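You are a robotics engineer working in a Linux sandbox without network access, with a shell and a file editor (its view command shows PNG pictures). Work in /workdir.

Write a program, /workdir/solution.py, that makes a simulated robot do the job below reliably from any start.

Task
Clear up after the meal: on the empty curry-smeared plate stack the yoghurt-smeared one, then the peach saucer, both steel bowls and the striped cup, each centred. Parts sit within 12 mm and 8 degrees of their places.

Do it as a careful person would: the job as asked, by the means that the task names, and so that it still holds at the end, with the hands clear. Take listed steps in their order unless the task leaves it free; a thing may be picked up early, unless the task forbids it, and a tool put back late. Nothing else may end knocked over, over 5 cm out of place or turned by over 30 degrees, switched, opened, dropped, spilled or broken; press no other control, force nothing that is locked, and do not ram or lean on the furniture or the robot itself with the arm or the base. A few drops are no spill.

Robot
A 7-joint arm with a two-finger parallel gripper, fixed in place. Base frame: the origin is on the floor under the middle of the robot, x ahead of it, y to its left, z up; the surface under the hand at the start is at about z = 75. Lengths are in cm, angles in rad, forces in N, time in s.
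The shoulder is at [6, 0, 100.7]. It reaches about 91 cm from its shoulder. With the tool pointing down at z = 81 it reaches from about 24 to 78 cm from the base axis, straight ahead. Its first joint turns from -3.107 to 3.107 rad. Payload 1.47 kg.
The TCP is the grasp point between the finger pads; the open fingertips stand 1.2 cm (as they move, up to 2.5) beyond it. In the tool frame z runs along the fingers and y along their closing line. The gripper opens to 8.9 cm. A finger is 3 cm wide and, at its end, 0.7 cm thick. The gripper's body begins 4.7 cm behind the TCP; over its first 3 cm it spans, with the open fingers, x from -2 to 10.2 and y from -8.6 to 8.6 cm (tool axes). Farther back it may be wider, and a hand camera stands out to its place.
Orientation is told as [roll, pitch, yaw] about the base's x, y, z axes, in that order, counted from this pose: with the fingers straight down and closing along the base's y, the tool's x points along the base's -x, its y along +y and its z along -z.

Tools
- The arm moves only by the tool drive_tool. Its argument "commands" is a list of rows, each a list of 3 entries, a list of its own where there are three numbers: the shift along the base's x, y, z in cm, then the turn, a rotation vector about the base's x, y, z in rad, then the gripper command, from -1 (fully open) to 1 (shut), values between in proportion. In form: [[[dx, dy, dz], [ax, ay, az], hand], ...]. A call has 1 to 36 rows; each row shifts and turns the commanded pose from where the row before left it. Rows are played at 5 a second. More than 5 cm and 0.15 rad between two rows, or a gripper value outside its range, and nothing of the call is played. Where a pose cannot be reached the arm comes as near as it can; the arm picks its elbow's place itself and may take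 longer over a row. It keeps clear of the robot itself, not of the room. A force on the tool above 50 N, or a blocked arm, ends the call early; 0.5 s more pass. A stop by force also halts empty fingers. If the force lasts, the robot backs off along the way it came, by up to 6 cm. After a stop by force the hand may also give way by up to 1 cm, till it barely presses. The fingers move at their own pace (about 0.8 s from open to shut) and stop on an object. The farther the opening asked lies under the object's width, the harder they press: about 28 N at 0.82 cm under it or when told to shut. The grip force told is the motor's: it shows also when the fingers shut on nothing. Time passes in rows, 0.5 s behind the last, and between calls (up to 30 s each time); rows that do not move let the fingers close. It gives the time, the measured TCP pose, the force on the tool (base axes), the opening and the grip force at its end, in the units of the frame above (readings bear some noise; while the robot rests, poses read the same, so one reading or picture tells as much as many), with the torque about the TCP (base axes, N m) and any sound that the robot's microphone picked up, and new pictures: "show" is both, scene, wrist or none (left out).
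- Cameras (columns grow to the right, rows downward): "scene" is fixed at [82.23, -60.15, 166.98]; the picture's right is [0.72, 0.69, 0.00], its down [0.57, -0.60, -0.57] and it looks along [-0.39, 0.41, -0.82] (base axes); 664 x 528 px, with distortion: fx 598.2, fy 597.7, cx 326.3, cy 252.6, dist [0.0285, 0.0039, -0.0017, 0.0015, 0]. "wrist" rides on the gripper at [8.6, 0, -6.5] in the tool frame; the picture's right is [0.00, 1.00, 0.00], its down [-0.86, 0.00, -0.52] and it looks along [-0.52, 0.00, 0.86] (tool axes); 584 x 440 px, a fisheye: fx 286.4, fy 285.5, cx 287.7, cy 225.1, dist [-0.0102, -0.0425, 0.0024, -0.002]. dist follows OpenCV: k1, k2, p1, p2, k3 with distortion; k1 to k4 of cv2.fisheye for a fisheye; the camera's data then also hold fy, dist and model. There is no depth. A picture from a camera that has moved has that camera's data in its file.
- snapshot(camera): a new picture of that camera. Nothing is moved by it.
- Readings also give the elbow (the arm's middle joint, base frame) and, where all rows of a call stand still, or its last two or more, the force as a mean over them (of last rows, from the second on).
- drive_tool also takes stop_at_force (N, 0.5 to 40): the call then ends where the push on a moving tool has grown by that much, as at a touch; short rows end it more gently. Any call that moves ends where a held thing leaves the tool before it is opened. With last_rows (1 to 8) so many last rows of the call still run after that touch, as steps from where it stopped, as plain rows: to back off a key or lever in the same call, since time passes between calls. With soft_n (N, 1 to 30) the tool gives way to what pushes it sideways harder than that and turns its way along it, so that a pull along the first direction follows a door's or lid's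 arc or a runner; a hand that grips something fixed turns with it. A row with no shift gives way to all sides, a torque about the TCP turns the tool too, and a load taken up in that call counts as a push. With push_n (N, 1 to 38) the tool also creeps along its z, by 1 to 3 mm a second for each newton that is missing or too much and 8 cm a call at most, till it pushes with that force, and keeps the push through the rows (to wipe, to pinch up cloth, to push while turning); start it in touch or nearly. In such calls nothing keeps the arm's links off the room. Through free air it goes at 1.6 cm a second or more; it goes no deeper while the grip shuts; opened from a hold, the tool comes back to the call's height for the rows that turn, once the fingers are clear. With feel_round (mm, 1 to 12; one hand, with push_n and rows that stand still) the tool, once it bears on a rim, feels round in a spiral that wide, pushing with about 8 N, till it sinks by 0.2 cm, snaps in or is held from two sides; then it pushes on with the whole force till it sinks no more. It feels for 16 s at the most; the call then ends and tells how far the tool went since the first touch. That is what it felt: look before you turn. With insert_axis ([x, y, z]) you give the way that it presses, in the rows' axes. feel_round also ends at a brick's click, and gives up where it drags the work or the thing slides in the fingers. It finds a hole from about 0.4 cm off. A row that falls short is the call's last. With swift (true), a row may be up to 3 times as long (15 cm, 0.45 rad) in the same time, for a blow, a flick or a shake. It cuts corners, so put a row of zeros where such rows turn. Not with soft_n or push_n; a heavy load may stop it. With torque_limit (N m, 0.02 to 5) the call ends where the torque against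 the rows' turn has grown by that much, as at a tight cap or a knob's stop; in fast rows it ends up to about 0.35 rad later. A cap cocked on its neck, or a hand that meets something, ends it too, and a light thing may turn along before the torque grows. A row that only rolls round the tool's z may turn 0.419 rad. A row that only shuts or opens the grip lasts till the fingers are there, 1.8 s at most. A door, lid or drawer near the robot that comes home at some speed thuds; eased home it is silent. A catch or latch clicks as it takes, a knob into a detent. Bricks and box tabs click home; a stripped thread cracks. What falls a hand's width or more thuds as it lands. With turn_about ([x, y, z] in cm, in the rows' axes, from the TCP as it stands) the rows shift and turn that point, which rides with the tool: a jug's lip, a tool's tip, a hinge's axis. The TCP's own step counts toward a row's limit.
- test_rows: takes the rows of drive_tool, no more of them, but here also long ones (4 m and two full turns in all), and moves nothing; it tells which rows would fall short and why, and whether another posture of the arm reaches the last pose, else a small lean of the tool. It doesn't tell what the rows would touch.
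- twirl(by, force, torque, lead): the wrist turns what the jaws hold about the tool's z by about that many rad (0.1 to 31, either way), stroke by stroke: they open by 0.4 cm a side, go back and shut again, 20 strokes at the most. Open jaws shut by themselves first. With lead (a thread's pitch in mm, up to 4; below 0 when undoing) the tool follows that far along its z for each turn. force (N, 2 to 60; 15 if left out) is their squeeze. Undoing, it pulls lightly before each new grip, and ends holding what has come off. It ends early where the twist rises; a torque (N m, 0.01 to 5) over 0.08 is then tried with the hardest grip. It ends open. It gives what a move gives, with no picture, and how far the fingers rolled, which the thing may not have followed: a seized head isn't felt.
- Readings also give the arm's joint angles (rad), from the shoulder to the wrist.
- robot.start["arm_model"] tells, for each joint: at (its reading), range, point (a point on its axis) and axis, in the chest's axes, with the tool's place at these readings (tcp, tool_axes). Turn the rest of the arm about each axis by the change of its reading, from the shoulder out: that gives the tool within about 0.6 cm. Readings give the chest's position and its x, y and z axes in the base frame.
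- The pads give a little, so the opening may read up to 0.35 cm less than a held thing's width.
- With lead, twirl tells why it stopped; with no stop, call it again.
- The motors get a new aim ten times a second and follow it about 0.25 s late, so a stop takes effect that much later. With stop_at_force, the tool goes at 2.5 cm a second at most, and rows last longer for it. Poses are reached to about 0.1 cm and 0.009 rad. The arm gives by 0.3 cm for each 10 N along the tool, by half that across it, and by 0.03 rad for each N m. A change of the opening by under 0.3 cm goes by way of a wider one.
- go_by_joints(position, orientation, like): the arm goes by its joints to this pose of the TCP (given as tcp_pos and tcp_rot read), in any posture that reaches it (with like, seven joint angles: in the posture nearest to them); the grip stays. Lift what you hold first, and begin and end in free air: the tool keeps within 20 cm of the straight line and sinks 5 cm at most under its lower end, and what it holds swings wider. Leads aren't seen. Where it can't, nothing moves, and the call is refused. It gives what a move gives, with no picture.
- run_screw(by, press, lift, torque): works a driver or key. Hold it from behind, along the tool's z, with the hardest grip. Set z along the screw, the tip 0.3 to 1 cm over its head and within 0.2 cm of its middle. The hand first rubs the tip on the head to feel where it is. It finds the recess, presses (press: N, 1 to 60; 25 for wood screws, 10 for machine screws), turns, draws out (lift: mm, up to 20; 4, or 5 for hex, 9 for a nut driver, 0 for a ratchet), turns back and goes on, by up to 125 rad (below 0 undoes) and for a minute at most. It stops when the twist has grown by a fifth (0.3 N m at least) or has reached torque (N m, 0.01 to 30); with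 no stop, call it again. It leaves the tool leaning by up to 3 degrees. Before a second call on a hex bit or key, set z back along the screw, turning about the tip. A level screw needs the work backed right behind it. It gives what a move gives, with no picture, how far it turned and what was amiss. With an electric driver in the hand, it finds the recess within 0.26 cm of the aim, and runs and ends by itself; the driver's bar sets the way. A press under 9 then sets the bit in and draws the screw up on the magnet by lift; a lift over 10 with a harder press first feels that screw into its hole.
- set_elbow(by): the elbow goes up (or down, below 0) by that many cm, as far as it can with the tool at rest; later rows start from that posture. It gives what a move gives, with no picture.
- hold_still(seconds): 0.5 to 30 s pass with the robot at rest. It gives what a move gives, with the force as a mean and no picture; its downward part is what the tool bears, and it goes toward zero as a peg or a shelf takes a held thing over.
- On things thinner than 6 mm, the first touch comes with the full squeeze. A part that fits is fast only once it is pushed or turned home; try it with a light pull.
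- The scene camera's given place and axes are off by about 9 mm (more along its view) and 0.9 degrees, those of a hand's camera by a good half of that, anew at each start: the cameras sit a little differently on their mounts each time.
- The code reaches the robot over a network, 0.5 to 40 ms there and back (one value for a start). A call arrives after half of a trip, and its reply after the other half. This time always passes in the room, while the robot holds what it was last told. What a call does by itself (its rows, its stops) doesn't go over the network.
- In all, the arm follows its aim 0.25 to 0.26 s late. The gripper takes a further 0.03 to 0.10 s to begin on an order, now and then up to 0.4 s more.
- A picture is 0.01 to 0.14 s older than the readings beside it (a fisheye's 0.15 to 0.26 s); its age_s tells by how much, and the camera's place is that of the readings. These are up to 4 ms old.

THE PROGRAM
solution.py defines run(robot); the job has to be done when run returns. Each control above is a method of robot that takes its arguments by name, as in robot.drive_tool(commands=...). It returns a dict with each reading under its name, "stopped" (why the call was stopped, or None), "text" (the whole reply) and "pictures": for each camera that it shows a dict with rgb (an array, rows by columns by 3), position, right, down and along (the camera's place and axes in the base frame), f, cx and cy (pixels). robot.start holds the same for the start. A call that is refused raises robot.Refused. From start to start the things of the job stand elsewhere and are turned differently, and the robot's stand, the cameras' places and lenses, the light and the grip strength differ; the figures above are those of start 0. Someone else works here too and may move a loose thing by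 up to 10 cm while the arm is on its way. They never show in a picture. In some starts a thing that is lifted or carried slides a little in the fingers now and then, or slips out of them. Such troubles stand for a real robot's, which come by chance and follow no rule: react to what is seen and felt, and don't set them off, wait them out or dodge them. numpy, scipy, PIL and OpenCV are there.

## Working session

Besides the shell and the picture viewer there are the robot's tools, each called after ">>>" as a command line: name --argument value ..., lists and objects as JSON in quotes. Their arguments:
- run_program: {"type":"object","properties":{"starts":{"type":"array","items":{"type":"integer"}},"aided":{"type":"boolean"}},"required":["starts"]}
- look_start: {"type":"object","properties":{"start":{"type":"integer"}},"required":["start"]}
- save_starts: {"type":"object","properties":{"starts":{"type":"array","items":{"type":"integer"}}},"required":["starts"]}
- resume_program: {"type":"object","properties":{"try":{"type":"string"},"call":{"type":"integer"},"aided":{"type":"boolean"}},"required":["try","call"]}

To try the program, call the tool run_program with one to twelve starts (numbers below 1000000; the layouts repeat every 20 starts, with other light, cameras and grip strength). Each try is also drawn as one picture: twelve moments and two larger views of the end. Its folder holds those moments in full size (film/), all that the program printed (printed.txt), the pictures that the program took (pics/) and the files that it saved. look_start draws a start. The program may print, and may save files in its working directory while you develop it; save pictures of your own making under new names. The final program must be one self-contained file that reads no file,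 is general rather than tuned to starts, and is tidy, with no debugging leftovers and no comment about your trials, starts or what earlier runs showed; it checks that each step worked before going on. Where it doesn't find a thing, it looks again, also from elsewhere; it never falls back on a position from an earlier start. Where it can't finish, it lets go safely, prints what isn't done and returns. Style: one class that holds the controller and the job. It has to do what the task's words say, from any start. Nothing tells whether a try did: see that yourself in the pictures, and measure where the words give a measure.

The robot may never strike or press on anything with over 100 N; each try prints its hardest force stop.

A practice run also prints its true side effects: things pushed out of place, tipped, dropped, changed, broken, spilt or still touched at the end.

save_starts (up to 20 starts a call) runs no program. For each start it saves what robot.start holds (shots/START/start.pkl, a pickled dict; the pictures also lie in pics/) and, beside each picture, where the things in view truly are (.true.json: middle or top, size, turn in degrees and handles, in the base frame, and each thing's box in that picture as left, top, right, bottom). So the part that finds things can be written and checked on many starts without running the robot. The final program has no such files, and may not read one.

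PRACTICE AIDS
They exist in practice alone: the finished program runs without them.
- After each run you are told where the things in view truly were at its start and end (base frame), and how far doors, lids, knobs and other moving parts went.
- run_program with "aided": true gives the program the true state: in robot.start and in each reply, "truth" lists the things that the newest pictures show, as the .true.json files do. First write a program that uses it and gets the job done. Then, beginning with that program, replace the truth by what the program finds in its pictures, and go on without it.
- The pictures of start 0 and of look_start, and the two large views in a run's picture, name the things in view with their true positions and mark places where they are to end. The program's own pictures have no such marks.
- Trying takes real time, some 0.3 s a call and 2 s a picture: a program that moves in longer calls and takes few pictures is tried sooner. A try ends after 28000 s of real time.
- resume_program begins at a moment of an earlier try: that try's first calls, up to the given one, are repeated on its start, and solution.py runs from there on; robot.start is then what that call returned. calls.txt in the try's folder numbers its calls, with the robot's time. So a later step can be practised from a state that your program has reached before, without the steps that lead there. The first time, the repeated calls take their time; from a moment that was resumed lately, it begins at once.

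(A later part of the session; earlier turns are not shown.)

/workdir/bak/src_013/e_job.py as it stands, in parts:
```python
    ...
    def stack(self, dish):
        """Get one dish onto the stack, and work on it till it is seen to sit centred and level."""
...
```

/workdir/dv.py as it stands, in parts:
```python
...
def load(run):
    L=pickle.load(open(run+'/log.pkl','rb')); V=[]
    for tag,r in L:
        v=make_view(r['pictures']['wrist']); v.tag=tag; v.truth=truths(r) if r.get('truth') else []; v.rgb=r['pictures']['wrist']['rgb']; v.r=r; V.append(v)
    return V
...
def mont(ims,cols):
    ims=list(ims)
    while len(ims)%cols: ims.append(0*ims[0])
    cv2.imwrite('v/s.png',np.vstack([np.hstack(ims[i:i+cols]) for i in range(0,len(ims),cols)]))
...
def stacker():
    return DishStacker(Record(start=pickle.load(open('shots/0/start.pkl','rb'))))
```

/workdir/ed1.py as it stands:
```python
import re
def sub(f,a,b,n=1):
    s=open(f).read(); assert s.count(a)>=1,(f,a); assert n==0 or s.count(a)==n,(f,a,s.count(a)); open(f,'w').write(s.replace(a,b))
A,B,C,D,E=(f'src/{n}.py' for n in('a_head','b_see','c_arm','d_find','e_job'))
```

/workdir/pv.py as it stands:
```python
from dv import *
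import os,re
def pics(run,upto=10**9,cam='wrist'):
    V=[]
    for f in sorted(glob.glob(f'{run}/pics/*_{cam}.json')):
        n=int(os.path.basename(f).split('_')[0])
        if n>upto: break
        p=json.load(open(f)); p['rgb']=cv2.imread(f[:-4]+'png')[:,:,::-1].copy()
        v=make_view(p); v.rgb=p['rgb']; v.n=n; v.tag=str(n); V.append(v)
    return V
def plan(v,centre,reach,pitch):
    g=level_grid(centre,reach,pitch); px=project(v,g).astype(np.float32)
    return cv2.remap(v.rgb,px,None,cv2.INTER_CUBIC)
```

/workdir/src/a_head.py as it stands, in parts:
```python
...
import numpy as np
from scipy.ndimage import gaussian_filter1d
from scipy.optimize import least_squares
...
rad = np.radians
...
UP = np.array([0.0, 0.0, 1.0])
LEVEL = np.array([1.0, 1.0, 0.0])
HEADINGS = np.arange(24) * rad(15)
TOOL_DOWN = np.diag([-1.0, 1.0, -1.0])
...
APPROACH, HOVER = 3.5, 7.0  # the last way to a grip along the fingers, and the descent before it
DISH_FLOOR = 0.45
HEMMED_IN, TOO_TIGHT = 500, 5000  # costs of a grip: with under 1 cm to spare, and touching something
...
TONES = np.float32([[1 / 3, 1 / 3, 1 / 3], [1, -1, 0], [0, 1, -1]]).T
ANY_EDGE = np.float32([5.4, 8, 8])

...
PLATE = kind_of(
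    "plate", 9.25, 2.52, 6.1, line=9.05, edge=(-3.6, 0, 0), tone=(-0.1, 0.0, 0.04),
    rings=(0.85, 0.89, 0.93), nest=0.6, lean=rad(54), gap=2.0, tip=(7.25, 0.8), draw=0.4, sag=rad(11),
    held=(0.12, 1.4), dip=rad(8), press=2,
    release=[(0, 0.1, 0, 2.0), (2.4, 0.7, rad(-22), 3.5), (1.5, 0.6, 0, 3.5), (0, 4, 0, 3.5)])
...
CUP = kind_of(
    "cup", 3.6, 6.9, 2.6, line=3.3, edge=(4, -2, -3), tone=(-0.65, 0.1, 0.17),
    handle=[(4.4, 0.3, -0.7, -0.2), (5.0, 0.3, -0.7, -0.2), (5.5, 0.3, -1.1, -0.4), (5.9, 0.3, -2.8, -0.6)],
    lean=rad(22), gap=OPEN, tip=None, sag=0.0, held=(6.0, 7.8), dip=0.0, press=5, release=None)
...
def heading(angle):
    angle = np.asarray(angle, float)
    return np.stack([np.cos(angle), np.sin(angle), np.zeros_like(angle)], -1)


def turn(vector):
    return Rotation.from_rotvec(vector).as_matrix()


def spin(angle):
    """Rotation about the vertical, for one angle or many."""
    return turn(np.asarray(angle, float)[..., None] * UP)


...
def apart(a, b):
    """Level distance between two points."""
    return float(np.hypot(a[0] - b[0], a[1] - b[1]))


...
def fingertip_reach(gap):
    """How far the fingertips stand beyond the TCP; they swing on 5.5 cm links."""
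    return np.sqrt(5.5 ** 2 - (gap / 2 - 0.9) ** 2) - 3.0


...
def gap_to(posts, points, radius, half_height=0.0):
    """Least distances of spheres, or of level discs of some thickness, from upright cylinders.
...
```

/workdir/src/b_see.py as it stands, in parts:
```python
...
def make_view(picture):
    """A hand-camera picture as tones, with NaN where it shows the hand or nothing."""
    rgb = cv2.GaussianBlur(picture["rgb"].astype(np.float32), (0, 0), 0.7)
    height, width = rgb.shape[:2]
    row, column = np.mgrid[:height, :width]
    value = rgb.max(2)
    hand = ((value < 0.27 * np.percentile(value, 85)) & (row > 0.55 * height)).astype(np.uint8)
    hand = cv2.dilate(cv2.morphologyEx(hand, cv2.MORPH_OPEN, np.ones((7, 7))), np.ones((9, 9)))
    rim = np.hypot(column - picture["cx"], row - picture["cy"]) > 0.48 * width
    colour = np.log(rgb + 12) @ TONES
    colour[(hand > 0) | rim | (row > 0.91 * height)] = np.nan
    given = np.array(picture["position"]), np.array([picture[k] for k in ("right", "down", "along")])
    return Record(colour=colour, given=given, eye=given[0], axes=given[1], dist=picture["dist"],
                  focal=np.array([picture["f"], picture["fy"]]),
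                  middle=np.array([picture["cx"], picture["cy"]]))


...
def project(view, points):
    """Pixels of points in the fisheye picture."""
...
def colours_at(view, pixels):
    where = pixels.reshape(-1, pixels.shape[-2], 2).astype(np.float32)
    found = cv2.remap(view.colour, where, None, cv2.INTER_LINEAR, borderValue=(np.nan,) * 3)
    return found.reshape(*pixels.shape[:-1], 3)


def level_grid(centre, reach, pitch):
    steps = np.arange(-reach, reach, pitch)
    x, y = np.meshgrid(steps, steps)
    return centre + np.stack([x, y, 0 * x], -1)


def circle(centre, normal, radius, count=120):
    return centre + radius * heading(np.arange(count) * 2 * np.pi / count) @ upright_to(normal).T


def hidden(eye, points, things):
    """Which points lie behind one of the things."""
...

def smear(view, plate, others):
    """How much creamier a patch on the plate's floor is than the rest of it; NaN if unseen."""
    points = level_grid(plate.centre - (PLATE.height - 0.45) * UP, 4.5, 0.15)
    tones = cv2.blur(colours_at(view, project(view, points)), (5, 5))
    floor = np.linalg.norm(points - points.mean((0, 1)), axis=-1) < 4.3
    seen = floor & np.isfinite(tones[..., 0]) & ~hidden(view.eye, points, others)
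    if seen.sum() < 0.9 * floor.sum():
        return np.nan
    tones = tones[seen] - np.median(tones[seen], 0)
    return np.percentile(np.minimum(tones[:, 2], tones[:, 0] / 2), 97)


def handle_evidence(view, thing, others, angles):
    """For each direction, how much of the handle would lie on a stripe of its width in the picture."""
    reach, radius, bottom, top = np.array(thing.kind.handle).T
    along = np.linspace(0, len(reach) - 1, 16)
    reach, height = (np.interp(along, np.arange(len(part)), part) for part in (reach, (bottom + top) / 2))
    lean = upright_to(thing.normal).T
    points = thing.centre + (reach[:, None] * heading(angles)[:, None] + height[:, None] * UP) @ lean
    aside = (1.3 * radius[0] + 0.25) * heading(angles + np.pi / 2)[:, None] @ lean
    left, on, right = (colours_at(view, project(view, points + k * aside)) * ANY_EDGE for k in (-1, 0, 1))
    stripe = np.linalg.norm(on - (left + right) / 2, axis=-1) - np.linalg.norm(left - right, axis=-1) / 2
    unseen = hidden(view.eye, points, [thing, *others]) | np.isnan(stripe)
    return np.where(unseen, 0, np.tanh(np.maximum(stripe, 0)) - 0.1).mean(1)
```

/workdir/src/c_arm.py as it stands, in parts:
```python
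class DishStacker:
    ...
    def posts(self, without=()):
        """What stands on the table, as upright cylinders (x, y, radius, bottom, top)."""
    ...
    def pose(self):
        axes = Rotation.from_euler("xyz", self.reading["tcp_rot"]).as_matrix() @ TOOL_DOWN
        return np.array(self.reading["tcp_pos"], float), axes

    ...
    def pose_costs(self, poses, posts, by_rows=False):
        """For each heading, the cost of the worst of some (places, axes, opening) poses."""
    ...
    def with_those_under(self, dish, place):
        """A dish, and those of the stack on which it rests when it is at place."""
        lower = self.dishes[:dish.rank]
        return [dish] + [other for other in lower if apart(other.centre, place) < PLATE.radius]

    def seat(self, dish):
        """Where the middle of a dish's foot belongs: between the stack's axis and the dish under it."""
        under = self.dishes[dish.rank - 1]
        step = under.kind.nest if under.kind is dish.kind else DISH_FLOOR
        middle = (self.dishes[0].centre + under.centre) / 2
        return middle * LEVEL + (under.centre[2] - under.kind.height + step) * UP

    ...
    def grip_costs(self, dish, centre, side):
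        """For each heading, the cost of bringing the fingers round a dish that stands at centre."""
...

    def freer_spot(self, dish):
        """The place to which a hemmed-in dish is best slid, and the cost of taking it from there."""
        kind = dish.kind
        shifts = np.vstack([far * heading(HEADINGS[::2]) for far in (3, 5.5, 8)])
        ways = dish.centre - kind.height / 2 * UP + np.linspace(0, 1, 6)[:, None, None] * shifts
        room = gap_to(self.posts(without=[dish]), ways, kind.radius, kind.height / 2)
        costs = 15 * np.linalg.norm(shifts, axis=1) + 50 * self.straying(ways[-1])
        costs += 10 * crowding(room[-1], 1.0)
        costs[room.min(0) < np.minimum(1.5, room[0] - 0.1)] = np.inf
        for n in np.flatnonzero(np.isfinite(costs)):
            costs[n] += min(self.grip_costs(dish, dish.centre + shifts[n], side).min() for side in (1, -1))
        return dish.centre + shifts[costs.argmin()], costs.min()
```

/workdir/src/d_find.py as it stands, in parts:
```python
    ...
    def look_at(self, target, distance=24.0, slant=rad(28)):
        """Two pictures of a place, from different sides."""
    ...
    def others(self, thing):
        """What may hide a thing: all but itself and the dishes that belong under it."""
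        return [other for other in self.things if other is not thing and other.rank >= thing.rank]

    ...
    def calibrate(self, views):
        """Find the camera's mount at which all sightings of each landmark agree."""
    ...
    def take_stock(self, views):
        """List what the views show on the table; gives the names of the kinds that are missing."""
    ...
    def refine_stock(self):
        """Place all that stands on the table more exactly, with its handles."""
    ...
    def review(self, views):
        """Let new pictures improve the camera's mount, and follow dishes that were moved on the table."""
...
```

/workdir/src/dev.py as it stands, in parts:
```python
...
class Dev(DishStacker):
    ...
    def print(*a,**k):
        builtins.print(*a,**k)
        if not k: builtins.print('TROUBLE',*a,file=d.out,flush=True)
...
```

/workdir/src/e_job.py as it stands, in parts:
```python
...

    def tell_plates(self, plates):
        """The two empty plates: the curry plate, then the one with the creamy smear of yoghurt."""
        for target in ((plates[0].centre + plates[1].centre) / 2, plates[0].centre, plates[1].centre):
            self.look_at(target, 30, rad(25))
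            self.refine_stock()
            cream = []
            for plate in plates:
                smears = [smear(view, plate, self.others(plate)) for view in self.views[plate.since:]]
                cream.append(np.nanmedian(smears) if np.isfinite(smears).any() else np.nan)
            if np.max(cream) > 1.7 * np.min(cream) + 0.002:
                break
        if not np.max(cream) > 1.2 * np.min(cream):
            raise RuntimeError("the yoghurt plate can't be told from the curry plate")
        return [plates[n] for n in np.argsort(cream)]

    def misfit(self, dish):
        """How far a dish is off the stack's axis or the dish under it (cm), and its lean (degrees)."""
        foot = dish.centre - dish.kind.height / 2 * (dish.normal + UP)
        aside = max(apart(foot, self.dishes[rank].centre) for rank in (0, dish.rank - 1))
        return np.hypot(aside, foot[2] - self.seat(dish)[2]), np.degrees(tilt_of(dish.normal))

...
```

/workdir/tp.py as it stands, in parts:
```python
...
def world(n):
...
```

View /workdir/v/s.png

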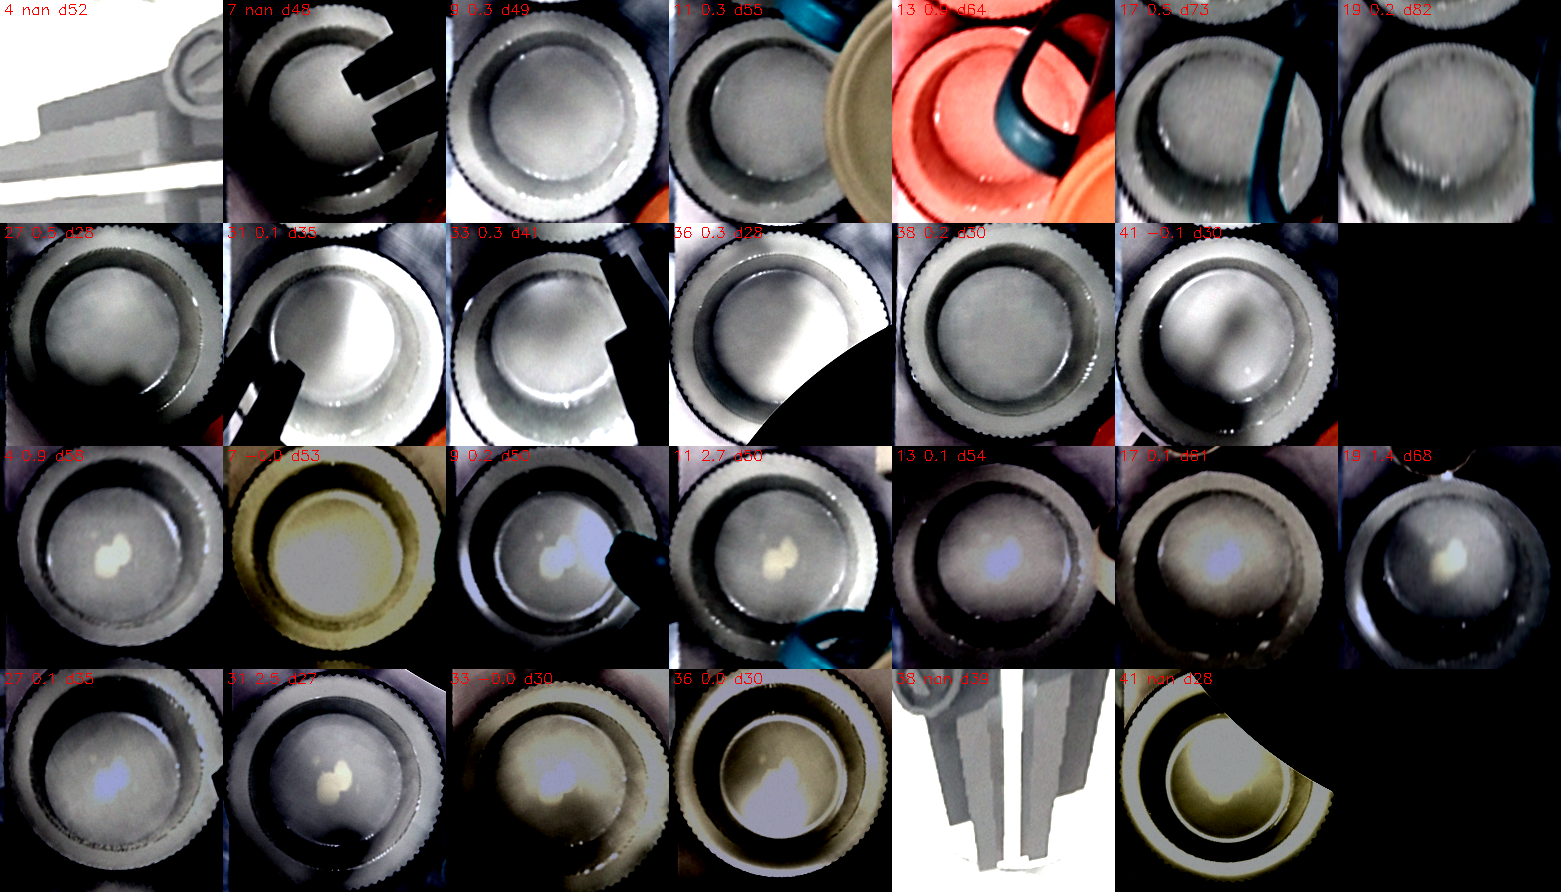

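```bash
cd /workdir && ls runs | tr '\n' ' '; echo; ls runs/015_start55; nproc; free -g | head -2; cat t17.py
```

```text
002_start10 003_start10 004_start10 005_start10 006_start10 007_start10 007_start5 008_start0 008_start16 008_start5 008_start7 009_start0 009_start12 009_start16 009_start3 009_start5 009_start9 010_start2 010_start5 011_start2 012_start21 012_start22 012_start23 012_start30 012_start32 012_start36 013_start40 013_start44 013_start45 013_start46 013_start47 013_start48 013_start49 013_start51 013_start53 013_start55 013_start57 013_start58 014_start42 014_start45 014_start47 014_start51 014_start55 014_start58 015_start23 015_start55 015_start56 016_start100 016_start101 016_start102 016_start103 016_start104 016_start105 
calls.txt
film
film.png
log.pkl
log.txt
pics
printed.txt
solution.py
2
               total        used        free      shared  buff/cache   available
Mem:               3           0           3           0           0           3
from dv import *
K={k.name:k for k in (PLATE,SAUCER,BOWL,CUP,FULL_PLATE,BREAD_BOWL,TEAL_JUG,PINK_JUG,PINK_PATCH)}
def state(v):
    d=stacker(); d.mount,d.white=v.r['mount'],v.r['white']; setmount([v],d.mount)
    for n,k,c,nn,ih,h in v.r['belief']:
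        t=d.new_thing(K[k],c); t.name,t.centre,t.normal,t.in_hand,t.handles=n,c,nn,ih,h; t.rank=ORDER.index(n) if n in ORDER else np.inf; d.things.append(t)
        if ih is not None: p,R=v.r['pose']; t.centre,t.normal=p+R@ih[0],R@ih[1]
    d.dishes=sorted([t for t in d.things if t.rank<9],key=lambda t:t.rank); return d
if __name__=='__main__':
  ims=[]
  for run,ids in(('runs/010_start2',(14,36,38)),('runs/010_start5',(70,85,99))):
    V=load(run)
    for i in ids:
        v=V[i]; d=state(v); t=d.dishes[1]; f=d.measure([v],PLATE,t.centre,t.normal,freedom(.5,.1),d.others(t))
        print(i,f.score,f.seen,f.quality,inner_tone([v],PLATE,f,(.7,.8,.9),d.others(t))-d.white,np.linalg.norm(v.eye-t.centre))
        ims.append(draw(v,[(PLATE,f)]+[(x.kind,x) for x in d.dishes[3:]]))
  mont(ims,3)
```

```bash
cd /workdir && cat > u2.py <<'E'
from pv import *
import os
out=pickle.load(open('plates.pkl','rb')) if os.path.exists('plates.pkl') else {}
for run in sorted(glob.glob('runs/0*')):
    if int(run[5:8])<9 or run in out: continue
    calls=[l.split()[-1] for l in open(run+'/calls.txt') if l.strip()]
    d3=[i for i,c in enumerate(calls) if c=='drive_tool']
    if len(d3)<3: continue
    n=calls[:d3[2]].count('snapshot')
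    V=pics(run,80)[1:n+1]
    S=[v for v in V if abs(v.eye[2]-125)<.6 and v.axes[2][2]<-.99]
    d=stacker(); d.views=V
    miss=d.take_stock(S); d.calibrate(V)
    if miss: print(run,miss); continue
    d.review([v for v in V if all(v is not s for s in S)]); d.refine_stock()
    P=[t for t in d.things if t.kind is PLATE]; cup=[t for t in d.things if t.kind is CUP][0]
    P.sort(key=lambda p:-apart(p.centre,cup.centre))
    rec=[]
    for p in P:
        pts=level_grid(p.centre-(PLATE.height-.45)*UP,6,.15); L=[]
        for v in V:
            t=colours_at(v,project(v,pts)); t[hidden(v.eye,pts,d.others(p))]=np.nan
            L.append((t.astype(np.float32),v.eye-p.centre,smear(v,p,d.others(p))))
        rec.append(L)
    out[run]=rec; print(run,len(S),len(V),[round(100*np.nanmedian([l[2] for l in L]),2) for L in rec],flush=True)
    pickle.dump(out,open('plates.pkl','wb'))
E
timeout 570 python3 u2.py 2>&1 | grep -v Warn
```

```text
runs/009_start0 6 9 [np.float64(0.41), np.float64(2.57)]
runs/009_start12 6 9 [np.float64(0.16), np.float64(2.48)]
runs/009_start16 6 9 [np.float64(0.35), np.float64(2.41)]
runs/009_start3 6 9 [np.float64(0.23), np.float64(2.51)]
runs/009_start5 6 9 [np.float64(0.27), np.float64(2.01)]
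runs/009_start9 6 9 [np.float64(0.19), np.float64(2.12)]
runs/010_start2 7 11 [np.float64(0.28), np.float32(2.08)]
runs/010_start5 7 11 [np.float64(0.21), np.float64(2.19)]
runs/012_start21 7 11 [np.float64(0.3), np.float64(2.32)]
runs/012_start22 7 11 [np.float64(0.17), np.float64(1.97)]
runs/012_start23 7 11 [np.float64(0.21), np.float32(2.49)]
runs/012_start30 7 11 [np.float64(0.24), np.float64(2.16)]
runs/012_start32 7 11 [np.float64(0.32), np.float64(2.53)]
runs/012_start36 7 11 [np.float64(0.36), np.float64(2.37)]
runs/013_start40 7 11 [np.float64(0.4), np.float64(2.42)]
runs/013_start44 7 11 [np.float64(0.24), np.float32(2.38)]
runs/013_start45 7 11 [np.float64(0.28), np.float64(2.36)]
runs/013_start46 7 11 [np.float64(0.34), np.float64(2.54)]
runs/013_start47 7 11 [np.float64(0.38), np.float32(2.06)]
runs/013_start48 7 11 [np.float64(0.34), np.float32(2.5)]
runs/013_start49 7 11 [np.float64(0.4), np.float32(2.34)]
runs/013_start51 7 11 [np.float64(0.15), np.float64(2.26)]
runs/013_start53 7 11 [np.float64(0.26), np.float64(2.22)]
runs/013_start55 7 11 [np.float64(0.36), np.float64(2.5)]
runs/013_start57 7 11 [np.float64(0.29), np.float64(1.65)]
runs/013_start58 7 11 [np.float64(0.31), np.float32(2.35)]
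runs/014_start42 7 11 [np.float64(0.29), np.float32(1.81)]
runs/014_start45 7 11 [np.float64(0.38), np.float64(2.41)]
runs/014_start47 7 11 [np.float64(0.41), np.float32(2.15)]
runs/014_start51 7 11 [np.float64(0.1), np.float64(2.19)]
runs/014_start55 7 11 [np.float64(0.33), np.float64(2.58)]
runs/014_start58 7 11 [np.float64(0.35), np.float32(2.11)]
runs/015_start23 7 11 [np.float64(0.22), np.float32(2.49)]
runs/015_start55 7 11 [np.float64(0.33), np.float64(2.54)]
runs/015_start56 7 11 [np.float64(0.33), np.float64(2.43)]
runs/016_start100 7 11 [np.float64(0.25), np.float64(1.9)]
runs/016_start101 7 11 [np.float64(0.3), np.float64(2.43)]
```

View /workdir/runs/016_start105/film.png

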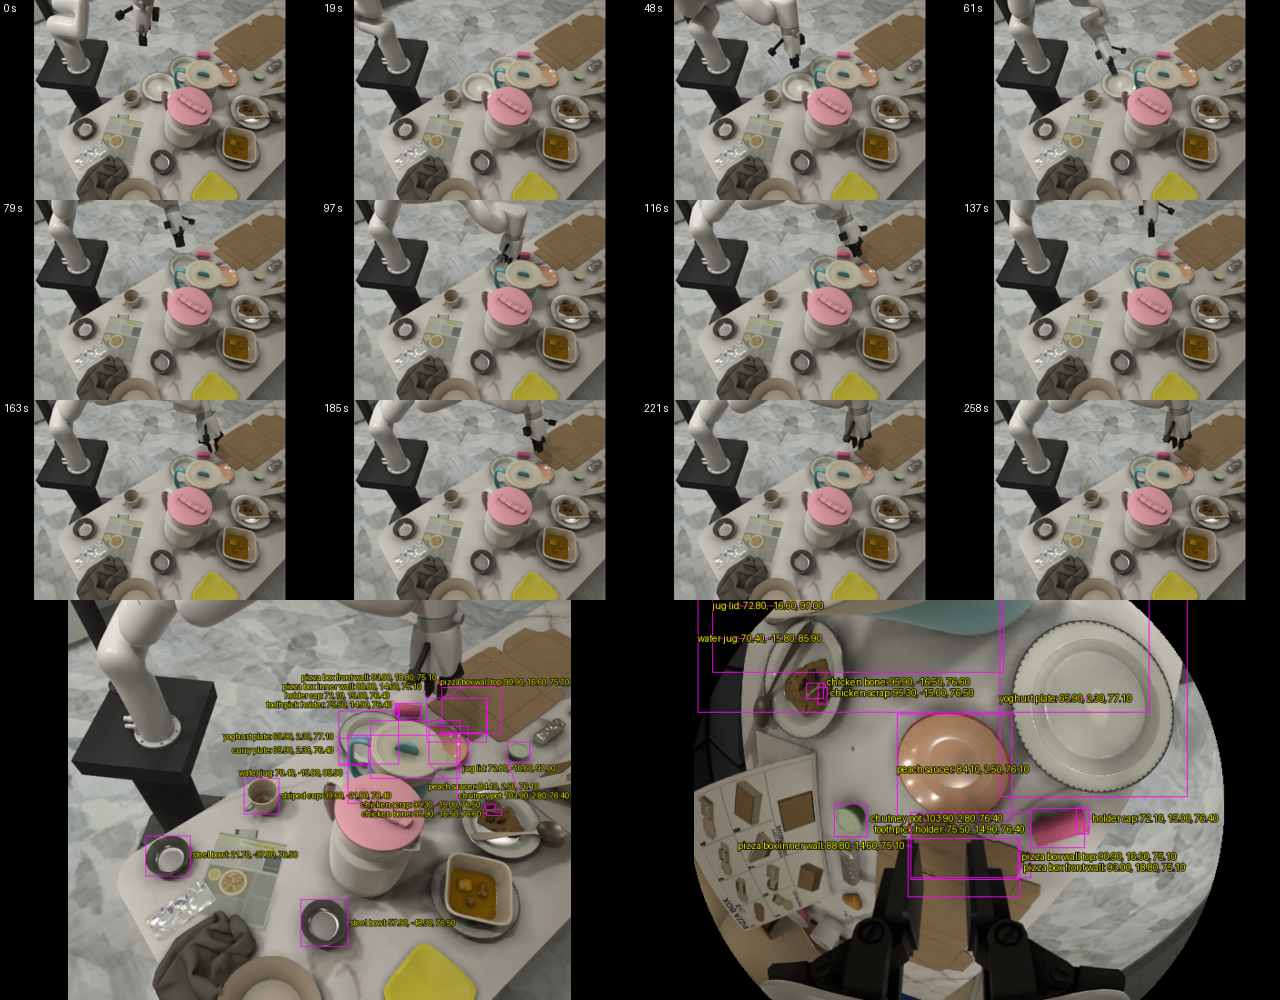

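```bash
cd /workdir && timeout 570 python3 u2.py 2>&1 | grep -v Warn
cat > u3.py <<'E'
from pv import *
warnings.simplefilter('ignore')
D=pickle.load(open('plates.pkl','rb'))
g=np.arange(80)*.15-6; R=np.hypot(*np.meshgrid(g,g))
INV=np.linalg.inv(TONES)
def patch(t,k=31,ch='b'):
    x=(t@INV)[...,2] if ch=='b' else t[...,0]
    ok=np.isfinite(x)&(R<4.6)
    if ok.sum()<.9*(R<4.6).sum(): return None
    xs,ys=np.meshgrid(g,g); A=np.stack([xs*0+1,xs,ys,xs*xs,xs*ys,ys*ys],-1)
    w=ok.astype(np.float32); x0=np.where(ok,x,0).astype(np.float32)
    bl=lambda s: cv2.GaussianBlur(x0,(0,0),s/.15)/cv2.GaussianBlur(w,(0,0),s/.15)
    return np.where(ok,bl(.25)-bl(1.0),np.nan)
for ch in 'bv':
  res=[]
  for run,rec in D.items():
    s=[]
    for L in rec:
        ps=[p for p in (patch(t,ch=ch) for t,e,_ in L) if p is not None]
        m=np.nanmedian(ps,0); s+= [100*np.nanpercentile(m[R<3.6],97),len(ps)]
    res.append(s)
    if ch=='b': print(run[5:],np.array(s))
  res=np.array(res); print(ch,'curry max',res[:,0].max(),'yog min',res[:,2].min(),'ratio min',(res[:,2]/res[:,0]).min())
E
python3 u3.py
```

```text
runs/016_start102 7 11 [np.float64(0.21), np.float32(1.96)]
runs/016_start103 7 11 [np.float64(0.26), np.float32(2.46)]
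runs/016_start104 7 15 [np.float64(0.29), np.float64(0.12)]
runs/016_start105 7 11 [np.float64(0.31), np.float64(2.59)]
009_start0 [0.62 5.   3.37 6.  ]
009_start12 [0.72 7.   3.54 6.  ]
009_start16 [0.95 4.   3.63 8.  ]
009_start3 [1.47 6.   3.82 9.  ]
009_start5 [0.69 5.   3.07 4.  ]
009_start9 [0.81 6.   3.64 9.  ]
010_start2 [ 0.97  7.    3.5  11.  ]
010_start5 [0.82 6.   3.61 6.  ]
012_start21 [0.67 7.   3.63 9.  ]
012_start22 [ 0.91  8.    3.14 11.  ]
012_start23 [ 0.95  7.    3.71 11.  ]
012_start30 [ 1.32  7.    3.37 10.  ]
012_start32 [0.62 6.   3.35 6.  ]
012_start36 [ 0.6  7.   3.5 10. ]
013_start40 [0.58 6.   3.46 7.  ]
013_start44 [ 0.9   8.    3.62 11.  ]
013_start45 [0.57 6.   3.54 8.  ]
013_start46 [0.56 6.   3.47 9.  ]
013_start47 [ 0.87  6.    3.36 11.  ]
013_start48 [ 0.87  9.    3.75 11.  ]
013_start49 [ 0.93  8.    3.38 11.  ]
013_start51 [0.89 8.   3.21 7.  ]
013_start53 [0.45 8.   3.53 7.  ]
013_start55 [ 0.64  6.    3.49 11.  ]
013_start57 [0.76 5.   3.58 8.  ]
013_start58 [ 0.98  7.    3.32 11.  ]
014_start42 [ 0.97  7.    3.19 11.  ]
014_start45 [0.59 6.   3.53 8.  ]
014_start47 [ 0.9   7.    3.44 11.  ]
014_start51 [0.91 7.   3.45 7.  ]
014_start55 [ 0.68  6.    3.54 11.  ]
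014_start58 [ 1.01  7.    3.39 11.  ]
015_start23 [ 1.01  7.    3.8  11.  ]
015_start55 [ 0.7   6.    3.53 11.  ]
015_start56 [ 0.65  6.    3.58 10.  ]
016_start100 [0.76 8.   3.25 8.  ]
016_start101 [0.66 8.   3.34 7.  ]
016_start102 [ 1.03  9.    3.39 11.  ]
016_start103 [ 0.91  7.    3.7  11.  ]
016_start104 [ 0.77 13.    3.24 12.  ]
016_start105 [0.7  6.   3.36 8.  ]
b curry max 1.4671640396118164 yog min 3.067906141281128 ratio min 2.5586029808971698
v curry max 1.4326978921890259 yog min 2.391866683959961 ratio min 2.9083588803378286
```

```bash
cd /workdir && cat > u3.py <<'E'
from pv import *
warnings.simplefilter('ignore')
D=pickle.load(open('plates.pkl','rb'))
g=np.arange(80)*.15-6; R=np.hypot(*np.meshgrid(g,g))
INV=np.linalg.inv(TONES)
def patch(t,gain,Rf,s1,s2):
    x=(t@INV); x=np.minimum(x+gain,np.log(267)).min(-1)
    ok=np.isfinite(x)&(R<Rf)&(x<np.log(264))
    w=ok.astype(np.float32); x0=np.where(ok,x,0).astype(np.float32)
    if (np.isfinite(x)&(R<Rf)).sum()<.9*(R<Rf).sum(): return None
    bl=lambda s: cv2.GaussianBlur(x0,(0,0),s/.15)/cv2.GaussianBlur(w,(0,0),s/.15)
    return np.where(ok,bl(s1)-bl(s2),np.nan)
for Rf,Ri,s1,s2,pc in ((4.6,3.6,.25,1,97),(4.3,4.3,.25,1,98),(4.3,3.2,.25,1,97),(4,4,.25,1,98),(4,4,.2,.7,98),(4,4,.2,.5,98),(4,4,.3,.6,98)):
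 for gain in (0,.1,.2):
  res=[]
  for run,rec in D.items():
    s=[]
    for L in rec:
        ps=[p for p in (patch(t,gain,Rf,s1,s2) for t,e,_ in L) if p is not None]
        m=np.nanmedian(ps,0); s+= [100*np.nanpercentile(m[R<Ri],pc),len(ps)]
    res.append(s)
  res=np.array(res); print(Rf,Ri,s1,s2,pc,gain,'curry max %.2f yog min %.2f'%(res[:,0].max(),res[:,2].min()),'ratio',np.sort(res[:,2]/res[:,0])[:4])
E
python3 u3.py
```

```text
4.6 3.6 0.25 1 97 0 curry max 1.57 yog min 3.19 ratio [2.4  2.55 2.99 3.07]
4.6 3.6 0.25 1 97 0.1 curry max 1.71 yog min 3.21 ratio [2.22 2.63 2.99 3.21]
4.6 3.6 0.25 1 97 0.2 curry max 1.70 yog min 3.27 ratio [2.29 2.38 2.68 3.02]
4.3 4.3 0.25 1 98 0 curry max 1.66 yog min 3.21 ratio [2.27 2.27 2.65 2.67]
4.3 4.3 0.25 1 98 0.1 curry max 1.66 yog min 3.22 ratio [2.28 2.3  2.72 2.75]
4.3 4.3 0.25 1 98 0.2 curry max 1.66 yog min 3.27 ratio [2.31 2.34 2.36 2.78]
4.3 3.2 0.25 1 97 0 curry max 1.24 yog min 3.23 ratio [2.77 3.09 3.4  3.87]
4.3 3.2 0.25 1 97 0.1 curry max 1.24 yog min 3.25 ratio [2.85 3.11 3.64 3.74]
4.3 3.2 0.25 1 97 0.2 curry max 1.39 yog min 3.32 ratio [2.7  2.92 3.14 3.52]
4 4 0.25 1 98 0 curry max 1.87 yog min 3.24 ratio [2.03 2.16 2.43 2.78]
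4 4 0.25 1 98 0.1 curry max 1.87 yog min 3.24 ratio [2.05 2.17 2.47 2.69]
4 4 0.25 1 98 0.2 curry max 1.87 yog min 3.29 ratio [2.09 2.2  2.51 2.64]
4 4 0.2 0.7 98 0 curry max 1.03 yog min 2.17 ratio [2.4  2.61 2.97 3.19]
4 4 0.2 0.7 98 0.1 curry max 1.04 yog min 2.19 ratio [2.45 2.61 2.97 3.19]
4 4 0.2 0.7 98 0.2 curry max 1.05 yog min 2.19 ratio [2.44 2.6  3.16 3.18]
4 4 0.2 0.5 98 0 curry max 0.48 yog min 1.27 ratio [3.03 3.07 3.09 3.33]
4 4 0.2 0.5 98 0.1 curry max 0.51 yog min 1.31 ratio [3.03 3.06 3.14 3.37]
4 4 0.2 0.5 98 0.2 curry max 0.57 yog min 1.31 ratio [2.97 3.1  3.19 3.43]
4 4 0.3 0.6 98 0 curry max 0.64 yog min 1.34 ratio [2.44 2.73 3.1  3.14]
4 4 0.3 0.6 98 0.1 curry max 0.64 yog min 1.39 ratio [2.47 2.73 3.1  3.16]
4 4 0.3 0.6 98 0.2 curry max 0.65 yog min 1.40 ratio [2.46 2.73 3.01 3.16]
```

```bash
cd /workdir && cat > e11.py <<'P'
from ed1 import *
s=open(B).read()
a=s.index('def smear('); b=s.index('def handle_evidence(')
s=s[:a]+'''def smear(views, plate, others):
    """How much a patch on the plate's floor outshines what is round it in most views; NaN if unseen."""
    points = level_grid(plate.centre - (PLATE.height - DISH_FLOOR) * UP, 4.5, 0.15)
    radius = np.linalg.norm(points - points.mean((0, 1)), axis=-1)
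    floor, patches = radius < 4.3, []
    for view in views:
        light = (colours_at(view, project(view, points)) @ np.linalg.inv(TONES)).min(-1)  # clips last
        seen = floor & np.isfinite(light) & ~hidden(view.eye, points, others)
        if seen.sum() > 0.9 * floor.sum() and np.median(light[seen]) < np.log(250 + BLACK):
            fine, coarse = (gaussian_filter(np.where(seen, light, 0), size)
                            / gaussian_filter(seen + 1e-9, size) for size in (1.3, 3.3))
            patches.append(np.where(seen, fine - coarse, 0)[radius < 3.6])
    return np.percentile(np.median(patches, 0), 97.5) if len(patches) > 1 else np.nan


'''+s[b:]
open(B,'w').write(s)
sub(A,'from scipy.ndimage import gaussian_filter1d','from scipy.ndimage import gaussian_filter, gaussian_filter1d')
sub(A,'ANY_EDGE = np.float32([5.4, 8, 8])','BLACK = 12  # added to each colour before its logarithm\nANY_EDGE = np.float32([5.4, 8, 8])')
sub(B,'np.log(rgb + 12)','np.log(rgb + BLACK)')
s=open(E).read()
a=s.index('    def tell_plates('); b=s.index('    def misfit(')
s=s[:a]+'''    def tell_plates(self, plates):
        """The two empty plates: the curry plate, then the one with the bright smear of yoghurt."""
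        for target in ((plates[0].centre + plates[1].centre) / 2, plates[0].centre, plates[1].centre):
            self.look_at(target, 30, rad(25))
            self.refine_stock()
            smears = [smear(self.views[plate.since:], plate, self.others(plate)) for plate in plates]
            if np.max(smears) > max(2.2 * np.min(smears), 0.008):
                break
        if not np.max(smears) > 1.4 * np.min(smears):
            raise RuntimeError("the yoghurt plate can't be told from the curry plate")
        return [plates[n] for n in np.argsort(smears)]

'''+s[b:]
open(E,'w').write(s)
P
python3 e11.py && cat > u4.py <<'E'
from pv import *
D=pickle.load(open('plates.pkl','rb'))
import builtins
g=np.arange(80)*.15-6
def fake(L):
    globals()['colours_at']=lambda v,p: v.t[10:70,10:70]
    globals()['project']=lambda v,p: None
    return [Record(t=t,eye=e+77.5*UP) for t,e,_ in L]
import dv
res=[]
dv.colours_at=lambda v,p: v.t[10:70,10:70]; dv.project=lambda v,p:None
for run,rec in D.items():
    res.append([100*dv.smear([Record(t=t,eye=e) for t,e,_ in L],Record(centre=np.zeros(3)),[]) for L in rec])
res=np.array(res); print(res.T, np.sort(res[:,1]/res[:,0])[:5])
E
python3 u4.py; sed -n '75,125p' runs/016_start105/calls.txt | tr '\n' ';'
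```

```text
[[0.3  0.28 0.37 0.39 0.29 0.32 0.36 0.32 0.29 0.29 0.37 0.4  0.25 0.27 0.27 0.43 0.25 0.26 0.32 0.3  0.29 0.31 0.19 0.29 0.31 0.33 0.35 0.3  0.32 0.29 0.3  0.39 0.39 0.29 0.26 0.27 0.25 0.35 0.35
  0.31 0.34]
 [1.48 1.39 1.42 1.46 1.32 1.41 1.54 1.51 1.49 1.46 1.53 1.42 1.26 1.35 1.42 1.41 1.49 1.36 1.44 1.47 1.49 1.32 1.52 1.42 2.03 1.37 1.32 1.45 1.47 1.47 1.42 1.38 1.55 1.43 1.49 1.35 1.3  1.35 1.47
  1.22 1.44]] [3.27 3.54 3.57 3.75 3.76]
75 121.3 s snapshot;76 123.0 s drive_tool;77 125.2 s drive_tool;78 125.2 s snapshot;79 126.0 s test_rows;80 128.3 s drive_tool;81 129.8 s drive_tool;82 131.6 s drive_tool;83 135.1 s drive_tool;84 136.7 s go_by_joints;85 136.7 s snapshot;86 139.9 s go_by_joints;87 139.9 s snapshot;88 142.2 s go_by_joints;89 142.2 s snapshot;90 145.8 s go_by_joints;91 145.9 s snapshot;92 147.5 s go_by_joints;93 147.5 s snapshot;94 151.5 s go_by_joints;95 151.5 s snapshot;96 154.3 s go_by_joints;97 154.3 s snapshot;98 158.2 s go_by_joints;99 158.2 s snapshot;100 161.4 s drive_tool;101 162.8 s go_by_joints;102 162.8 s snapshot;103 166.5 s go_by_joints;104 166.5 s snapshot;105 169.7 s drive_tool;106 170.5 s go_by_joints;107 170.5 s snapshot;108 174.0 s go_by_joints;109 174.0 s snapshot;110 177.0 s drive_tool;111 178.2 s go_by_joints;112 178.2 s snapshot;113 182.1 s go_by_joints;114 182.1 s snapshot;115 185.1 s drive_tool;116 186.0 s go_by_joints;117 186.0 s snapshot;118 189.5 s go_by_joints;119 189.5 s snapshot;120 192.5 s drive_tool;121 193.7 s go_by_joints;122 193.7 s snapshot;123 197.5 s go_by_joints;124 197.6 s snapshot;125 200.8 s drive_tool;
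```

```bash
cd /workdir && cat tp.py; echo ------; cat t22.py; ls shots | tr '\n' ' '
```

```text
from dv import *
def world(n):
    st=pickle.load(open(f'shots/{n}/start.pkl','rb')); d=DishStacker(Record(start=st))
    T=truths({'truth':[t for c in('scene','wrist') for t in json.load(open(f'shots/{n}/pics/000_{c}.true.json'))['things']]})
    U=[]
    for t in T:
        if all(apart(t.centre,u.centre)>3 for u in U): U.append(t)
    N={t.name:t for t in U}; ref={'curry plate':(29.6,38.3),'yoghurt plate':(29.6,19.5),'striped cup':(28.4,2.6)}
    a,b=[k for k in ref if k in N][:2]
    ang=np.arctan2(*(N[a].centre-N[b].centre)[1::-1])-np.arctan2(ref[a][1]-ref[b][1],ref[a][0]-ref[b][0]); ang=round(ang/rad(45))*rad(45)
    Rz=spin(ang); o=N[a].centre*LEVEL-Rz@[*ref[a],0]; W=lambda x,y:o+Rz@[x,y,0]
    def add(kind,c,h=None):
        t=d.new_thing(kind,c); d.things.append(t)
        if h is not None: t.handles=np.array([h])
        return t
    D=[add(PLATE,W(*ref['curry plate'])),add(PLATE,W(*ref['yoghurt plate'])),add(SAUCER,N['peach saucer'].centre if 'peach saucer' in N else W(45,51))]
    B=[t.centre for t in U if t.kind is BOWL]
    for c in (W(28,-22),W(57,-3)):
        if len(B)<2 and all(apart(c,b)>15 for b in B): B.append(c)
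    D+=[add(BOWL,c) for c in sorted(B,key=lambda c:apart(c,D[0].centre))]
    D.append(add(CUP,N['striped cup'].centre,N['striped cup'].handle) if 'striped cup' in N else add(CUP,W(28.4,2.6),1.))
    add(TEAL_JUG,W(46.8,29),ang+rad(208)); add(PINK_JUG,W(55.1,13),ang+rad(182)); add(BREAD_BOWL,W(67,-21.5)); add(FULL_PLATE,W(67,44.5)); [add(PINK_PATCH,W(*p)) for p in((26.1,52.3),(28.1,53.5),(26.9,55),(28.9,56))]
    d.dishes=D
    for r,(t,nm) in enumerate(zip(D,ORDER)): t.rank,t.name=r,nm
    d.outline=ConvexHull([t.centre[:2] for t in d.things]).equations; d.floor=TABLE
    return d,o,Rz,ang
if __name__=='__main__':
  ims=[]
  for n in map(int,sys.argv[1:] or range(20)):
    d,o,Rz,ang=world(n); s=f'{n:2d} a{np.degrees(ang):4.0f}'; t0=time.time()
    im=np.full((460,380,3),255,np.uint8); P=lambda p:tuple(int(v) for v in ((Rz.T@(np.r_[p[:2],0]-o))[:2]*[4,-4]+[40,290]))
    for x,y,r,b,t in d.posts(): cv2.circle(im,P([x,y]),int(4*r),(0,0,0) if t>87 else (170,170,170),1)
    cv2.circle(im,P(d.shoulder),26,(0,0,0),2); cv2.putText(im,str(n),(5,20),0,.7,(0,0,0),2)
    for dish,col in zip(d.dishes[1:],[(200,0,0),(0,140,255),(0,160,0),(200,0,200),(0,0,255)]):
        k=dish.kind; seat=d.seat(dish); dish.origin=dish.centre-k.height*UP
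        try:
            cost,a,side=d.choose_grip(dish)
            if cost>HEMMED_IN and k.tip:
                sp_,c2=d.freer_spot(dish); s+=f' SLIDE {min(cost,1e5):.0f}>{c2:.0f} {(Rz.T@(sp_-dish.centre))[:2]}'; dish.centre=sp_; cost,a,side=d.choose_grip(dish)
            tool=spin(a)@turn([0,k.sag,0])@grip_in_dish(k,side)[1]; grip=(-tool@hanging(k,side)[0],tool)
            g=d.carry_map(dish,grip,seat); tot,way=cheapest_way(g,np.where(HEADINGS==0,0,np.inf),d.set_down_costs(dish,grip,seat))
            c=g.places[way]+g.axes[way]@hanging(k,side)[0]
            pl,ax=(spin(a)@p for p in grip_in_dish(k,side)); j,sp=d.postures((dish.centre+pl)[None],ax[None]); pr=d.clearance(j,d.posts([dish]),k.gap,60)[0]
            s+=f' | c{min(cost,9999):4.0f} r{g.room[way[1:]].min():4.1f} h{(g.spots[way][:,2]-k.height-75).max():.1f}'
            for q,p in zip(c,g.places[way]): cv2.line(im,P(q),P(p),col,1); cv2.circle(im,P(q),2,col,-1)
        except RuntimeError as e: s+=f' | {e}'
        dish.centre=seat+k.height*UP
    print(s,round(time.time()-t0)); ims.append(im)
  mont(ims,5)
------
from tp import *
for n in map(int,sys.argv[2:]):
    d,o,Rz,ang=world(n); R=int(sys.argv[1])
    for dish in d.dishes[1:R]: dish.centre=d.seat(dish)+dish.kind.height*UP
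    dish=d.dishes[R]; kind=dish.kind; seat=d.seat(dish); dish.origin=dish.centre-kind.height*UP
    print(n,np.degrees(ang),dish.centre,Rz.T@(dish.centre-o))
    turns=spin(HEADINGS); posts=d.posts([dish])
    for side in (1,-1):
        place,axes=grip_in_dish(kind,side); places,tools=dish.centre+turns@place,turns@axes
        back=places-APPROACH*tools[:,:,2]
        costs=d.pose_costs([(places,tools,kind.gap),(back,tools,kind.gap),(back+HOVER*UP,tools,kind.gap)],posts)
        j,sp=d.postures(places,tools); room=d.clearance(j,posts,kind.gap,70)
        tool=turn([0,kind.sag,0])@axes; grip=-tool@hanging(kind,side)[0],tool
        grid=d.carry_map(dish,grip,seat); grid.cost[grid.starts]=np.minimum(grid.cost[grid.starts],200); sd=d.set_down_costs(dish,grip,seat)
        for k in range(24):
            if sp[k]>0:
                c=np.full(24,np.inf); c[k]=0
                tot,way=cheapest_way(grid,c,sd)
                print(side,round(np.degrees(HEADINGS[k]-ang))%360,f'spare {sp[k]:.2f} room {room[k]:.1f} pick {costs[k]:.0f} carry {tot:.0f} end {round(np.degrees(HEADINGS[way[-1]%24]-ang))%360} sd {sd[k]:.0f}',j[k])
0 1 10 11 12 13 14 15 16 17 18 19 2 3 4 5 6 7 8 9 # notes (dev)
```

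```bash
cd /workdir
cat > e12.py <<'P'
from ed1 import *
sub(C,'''    def freer_spot(self, dish):
        """The place to which a hemmed-in dish is best slid, and the cost of taking it from there."""
''','''    def press_pose(self, dish, goal):
        """How the shut fingers best press on a dish's floor to draw it to goal: (cost, place, axes, shift)."""
        floor = dish.centre - (dish.kind.height - DISH_FLOOR) * dish.normal
        shift = (goal - floor) * LEVEL
        leans = turn(rad([[0, 0, 0], [28, 0, 0], [-28, 0, 0], [0, 18, 0], [0, -18, 0], [0, -36, 0]]))
        tools = (spin(HEADINGS)[:, None] @ leans @ TOOL_DOWN).reshape(-1, 3, 3)
        corner = np.c_[np.sign(tools[:, 2, :2].round(3)) * [-1.0, -0.7], np.full(len(tools), fingertip_reach(0.3))]
        places = floor - (tools @ corner[:, :, None])[:, :, 0]
        costs = self.pose_costs([(places + way, tools, 0.3) for way in (HOVER * UP, 0 * UP, shift)],
                                self.posts(without=self.with_those_under(dish, floor)))
        costs += 1500 * (1 + tools[:, 2, 2])
        best = (costs - 3 * tools[:, :, 0] @ self.pose()[1][:, 0]).argmin()
        return costs[best], places[best], tools[best], shift

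    def freer_spot(self, dish):
        """The place to which a hemmed-in dish is best slid, and the cost of taking it from there."""
''')
P
python3 e12.py; cat > u5.py <<'E'
from tp import *
from collections import Counter
rng=np.random.default_rng(1); C=Counter(); bad=[]
ims=[]
for n in map(int,sys.argv[1:] or range(20)):
    d,o,Rz,ang=world(n)
    im=np.full((460,380,3),255,np.uint8); P=lambda p:tuple(int(v) for v in ((Rz.T@(np.r_[p[:2],0]-o))[:2]*[4,-4]+[40,290]))
    for x,y,r,b,t in d.posts(): cv2.circle(im,P([x,y]),int(4*r),(0,0,0) if t>87 else (170,170,170),1)
    cv2.circle(im,P(d.shoulder),26,(0,0,0),2); cv2.putText(im,str(n),(5,20),0,.7,(0,0,0),2)
    for dish in d.dishes[1:]:
        k=dish.kind; seat=d.seat(dish); c0=dish.centre.copy(); cnt=0
        while cnt<14:
            c=c0+rng.uniform(0,10)*heading(rng.uniform(0,6.3))
            if cnt>=9: c=c0+(seat-c0)*LEVEL*rng.uniform(0,1)+rng.uniform(0,12)*heading(rng.uniform(0,6.3))
            if gap_to(d.posts([dish]),(c-k.height/2*UP)[None],k.radius,k.height/2)[0]<.1 or (Rz.T@(c-o))[0]<19.5+k.foot: continue
            cnt+=1; dish.centre=c
            cs=[]
            for side in (1,-1) if k.tip else (0,1,-1):
                g=d.grip_costs(dish,c,side)
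                if k.handle: g=g+np.where(abs(np.cos(HEADINGS[:,None]-dish.handles)).max(1)<.75,0,np.inf)
                cs.append(g.min())
            cost=min(cs); res='ok'
            if cost>HEMMED_IN:
                res='tight' if cost<TOO_TIGHT else 'STUCK'
                if k.tip:
                    sp,c2=d.freer_spot(dish); pc,pl,ax,sh=d.press_pose(dish,sp)
                    if c2<cost and pc<min(cost,TOO_TIGHT): res='nudge' if ax[2,2]<-.99 else 'lean'
                    if res=='STUCK': print(n,dish.name,c,cost,c2,pc)
                elif res=='STUCK': print(n,dish.name,c,cost)
            C[k.name,res]+=1
            cv2.circle(im,P(c),3,dict(ok=(0,200,0),tight=(0,160,255),STUCK=(0,0,255),nudge=(255,200,0),lean=(255,0,0))[res],-1)
        dish.centre=seat+k.height*UP
    ims.append(im)
print(sorted(C.items())); mont(ims,5)
E
timeout 570 python3 u5.py
```

```text
7 striped cup [39.01 19.41 81.9 ] inf
8 striped cup [39.79 11.59 81.9 ] inf
10 striped cup [37.74 17.6  81.9 ] inf
[(('bowl', 'lean'), 2), (('bowl', 'ok'), 550), (('bowl', 'tight'), 8), (('cup', 'STUCK'), 3), (('cup', 'ok'), 272), (('cup', 'tight'), 5), (('plate', 'ok'), 280), (('saucer', 'lean'), 19), (('saucer', 'nudge'), 9), (('saucer', 'ok'), 250), (('saucer', 'tight'), 2)]
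```

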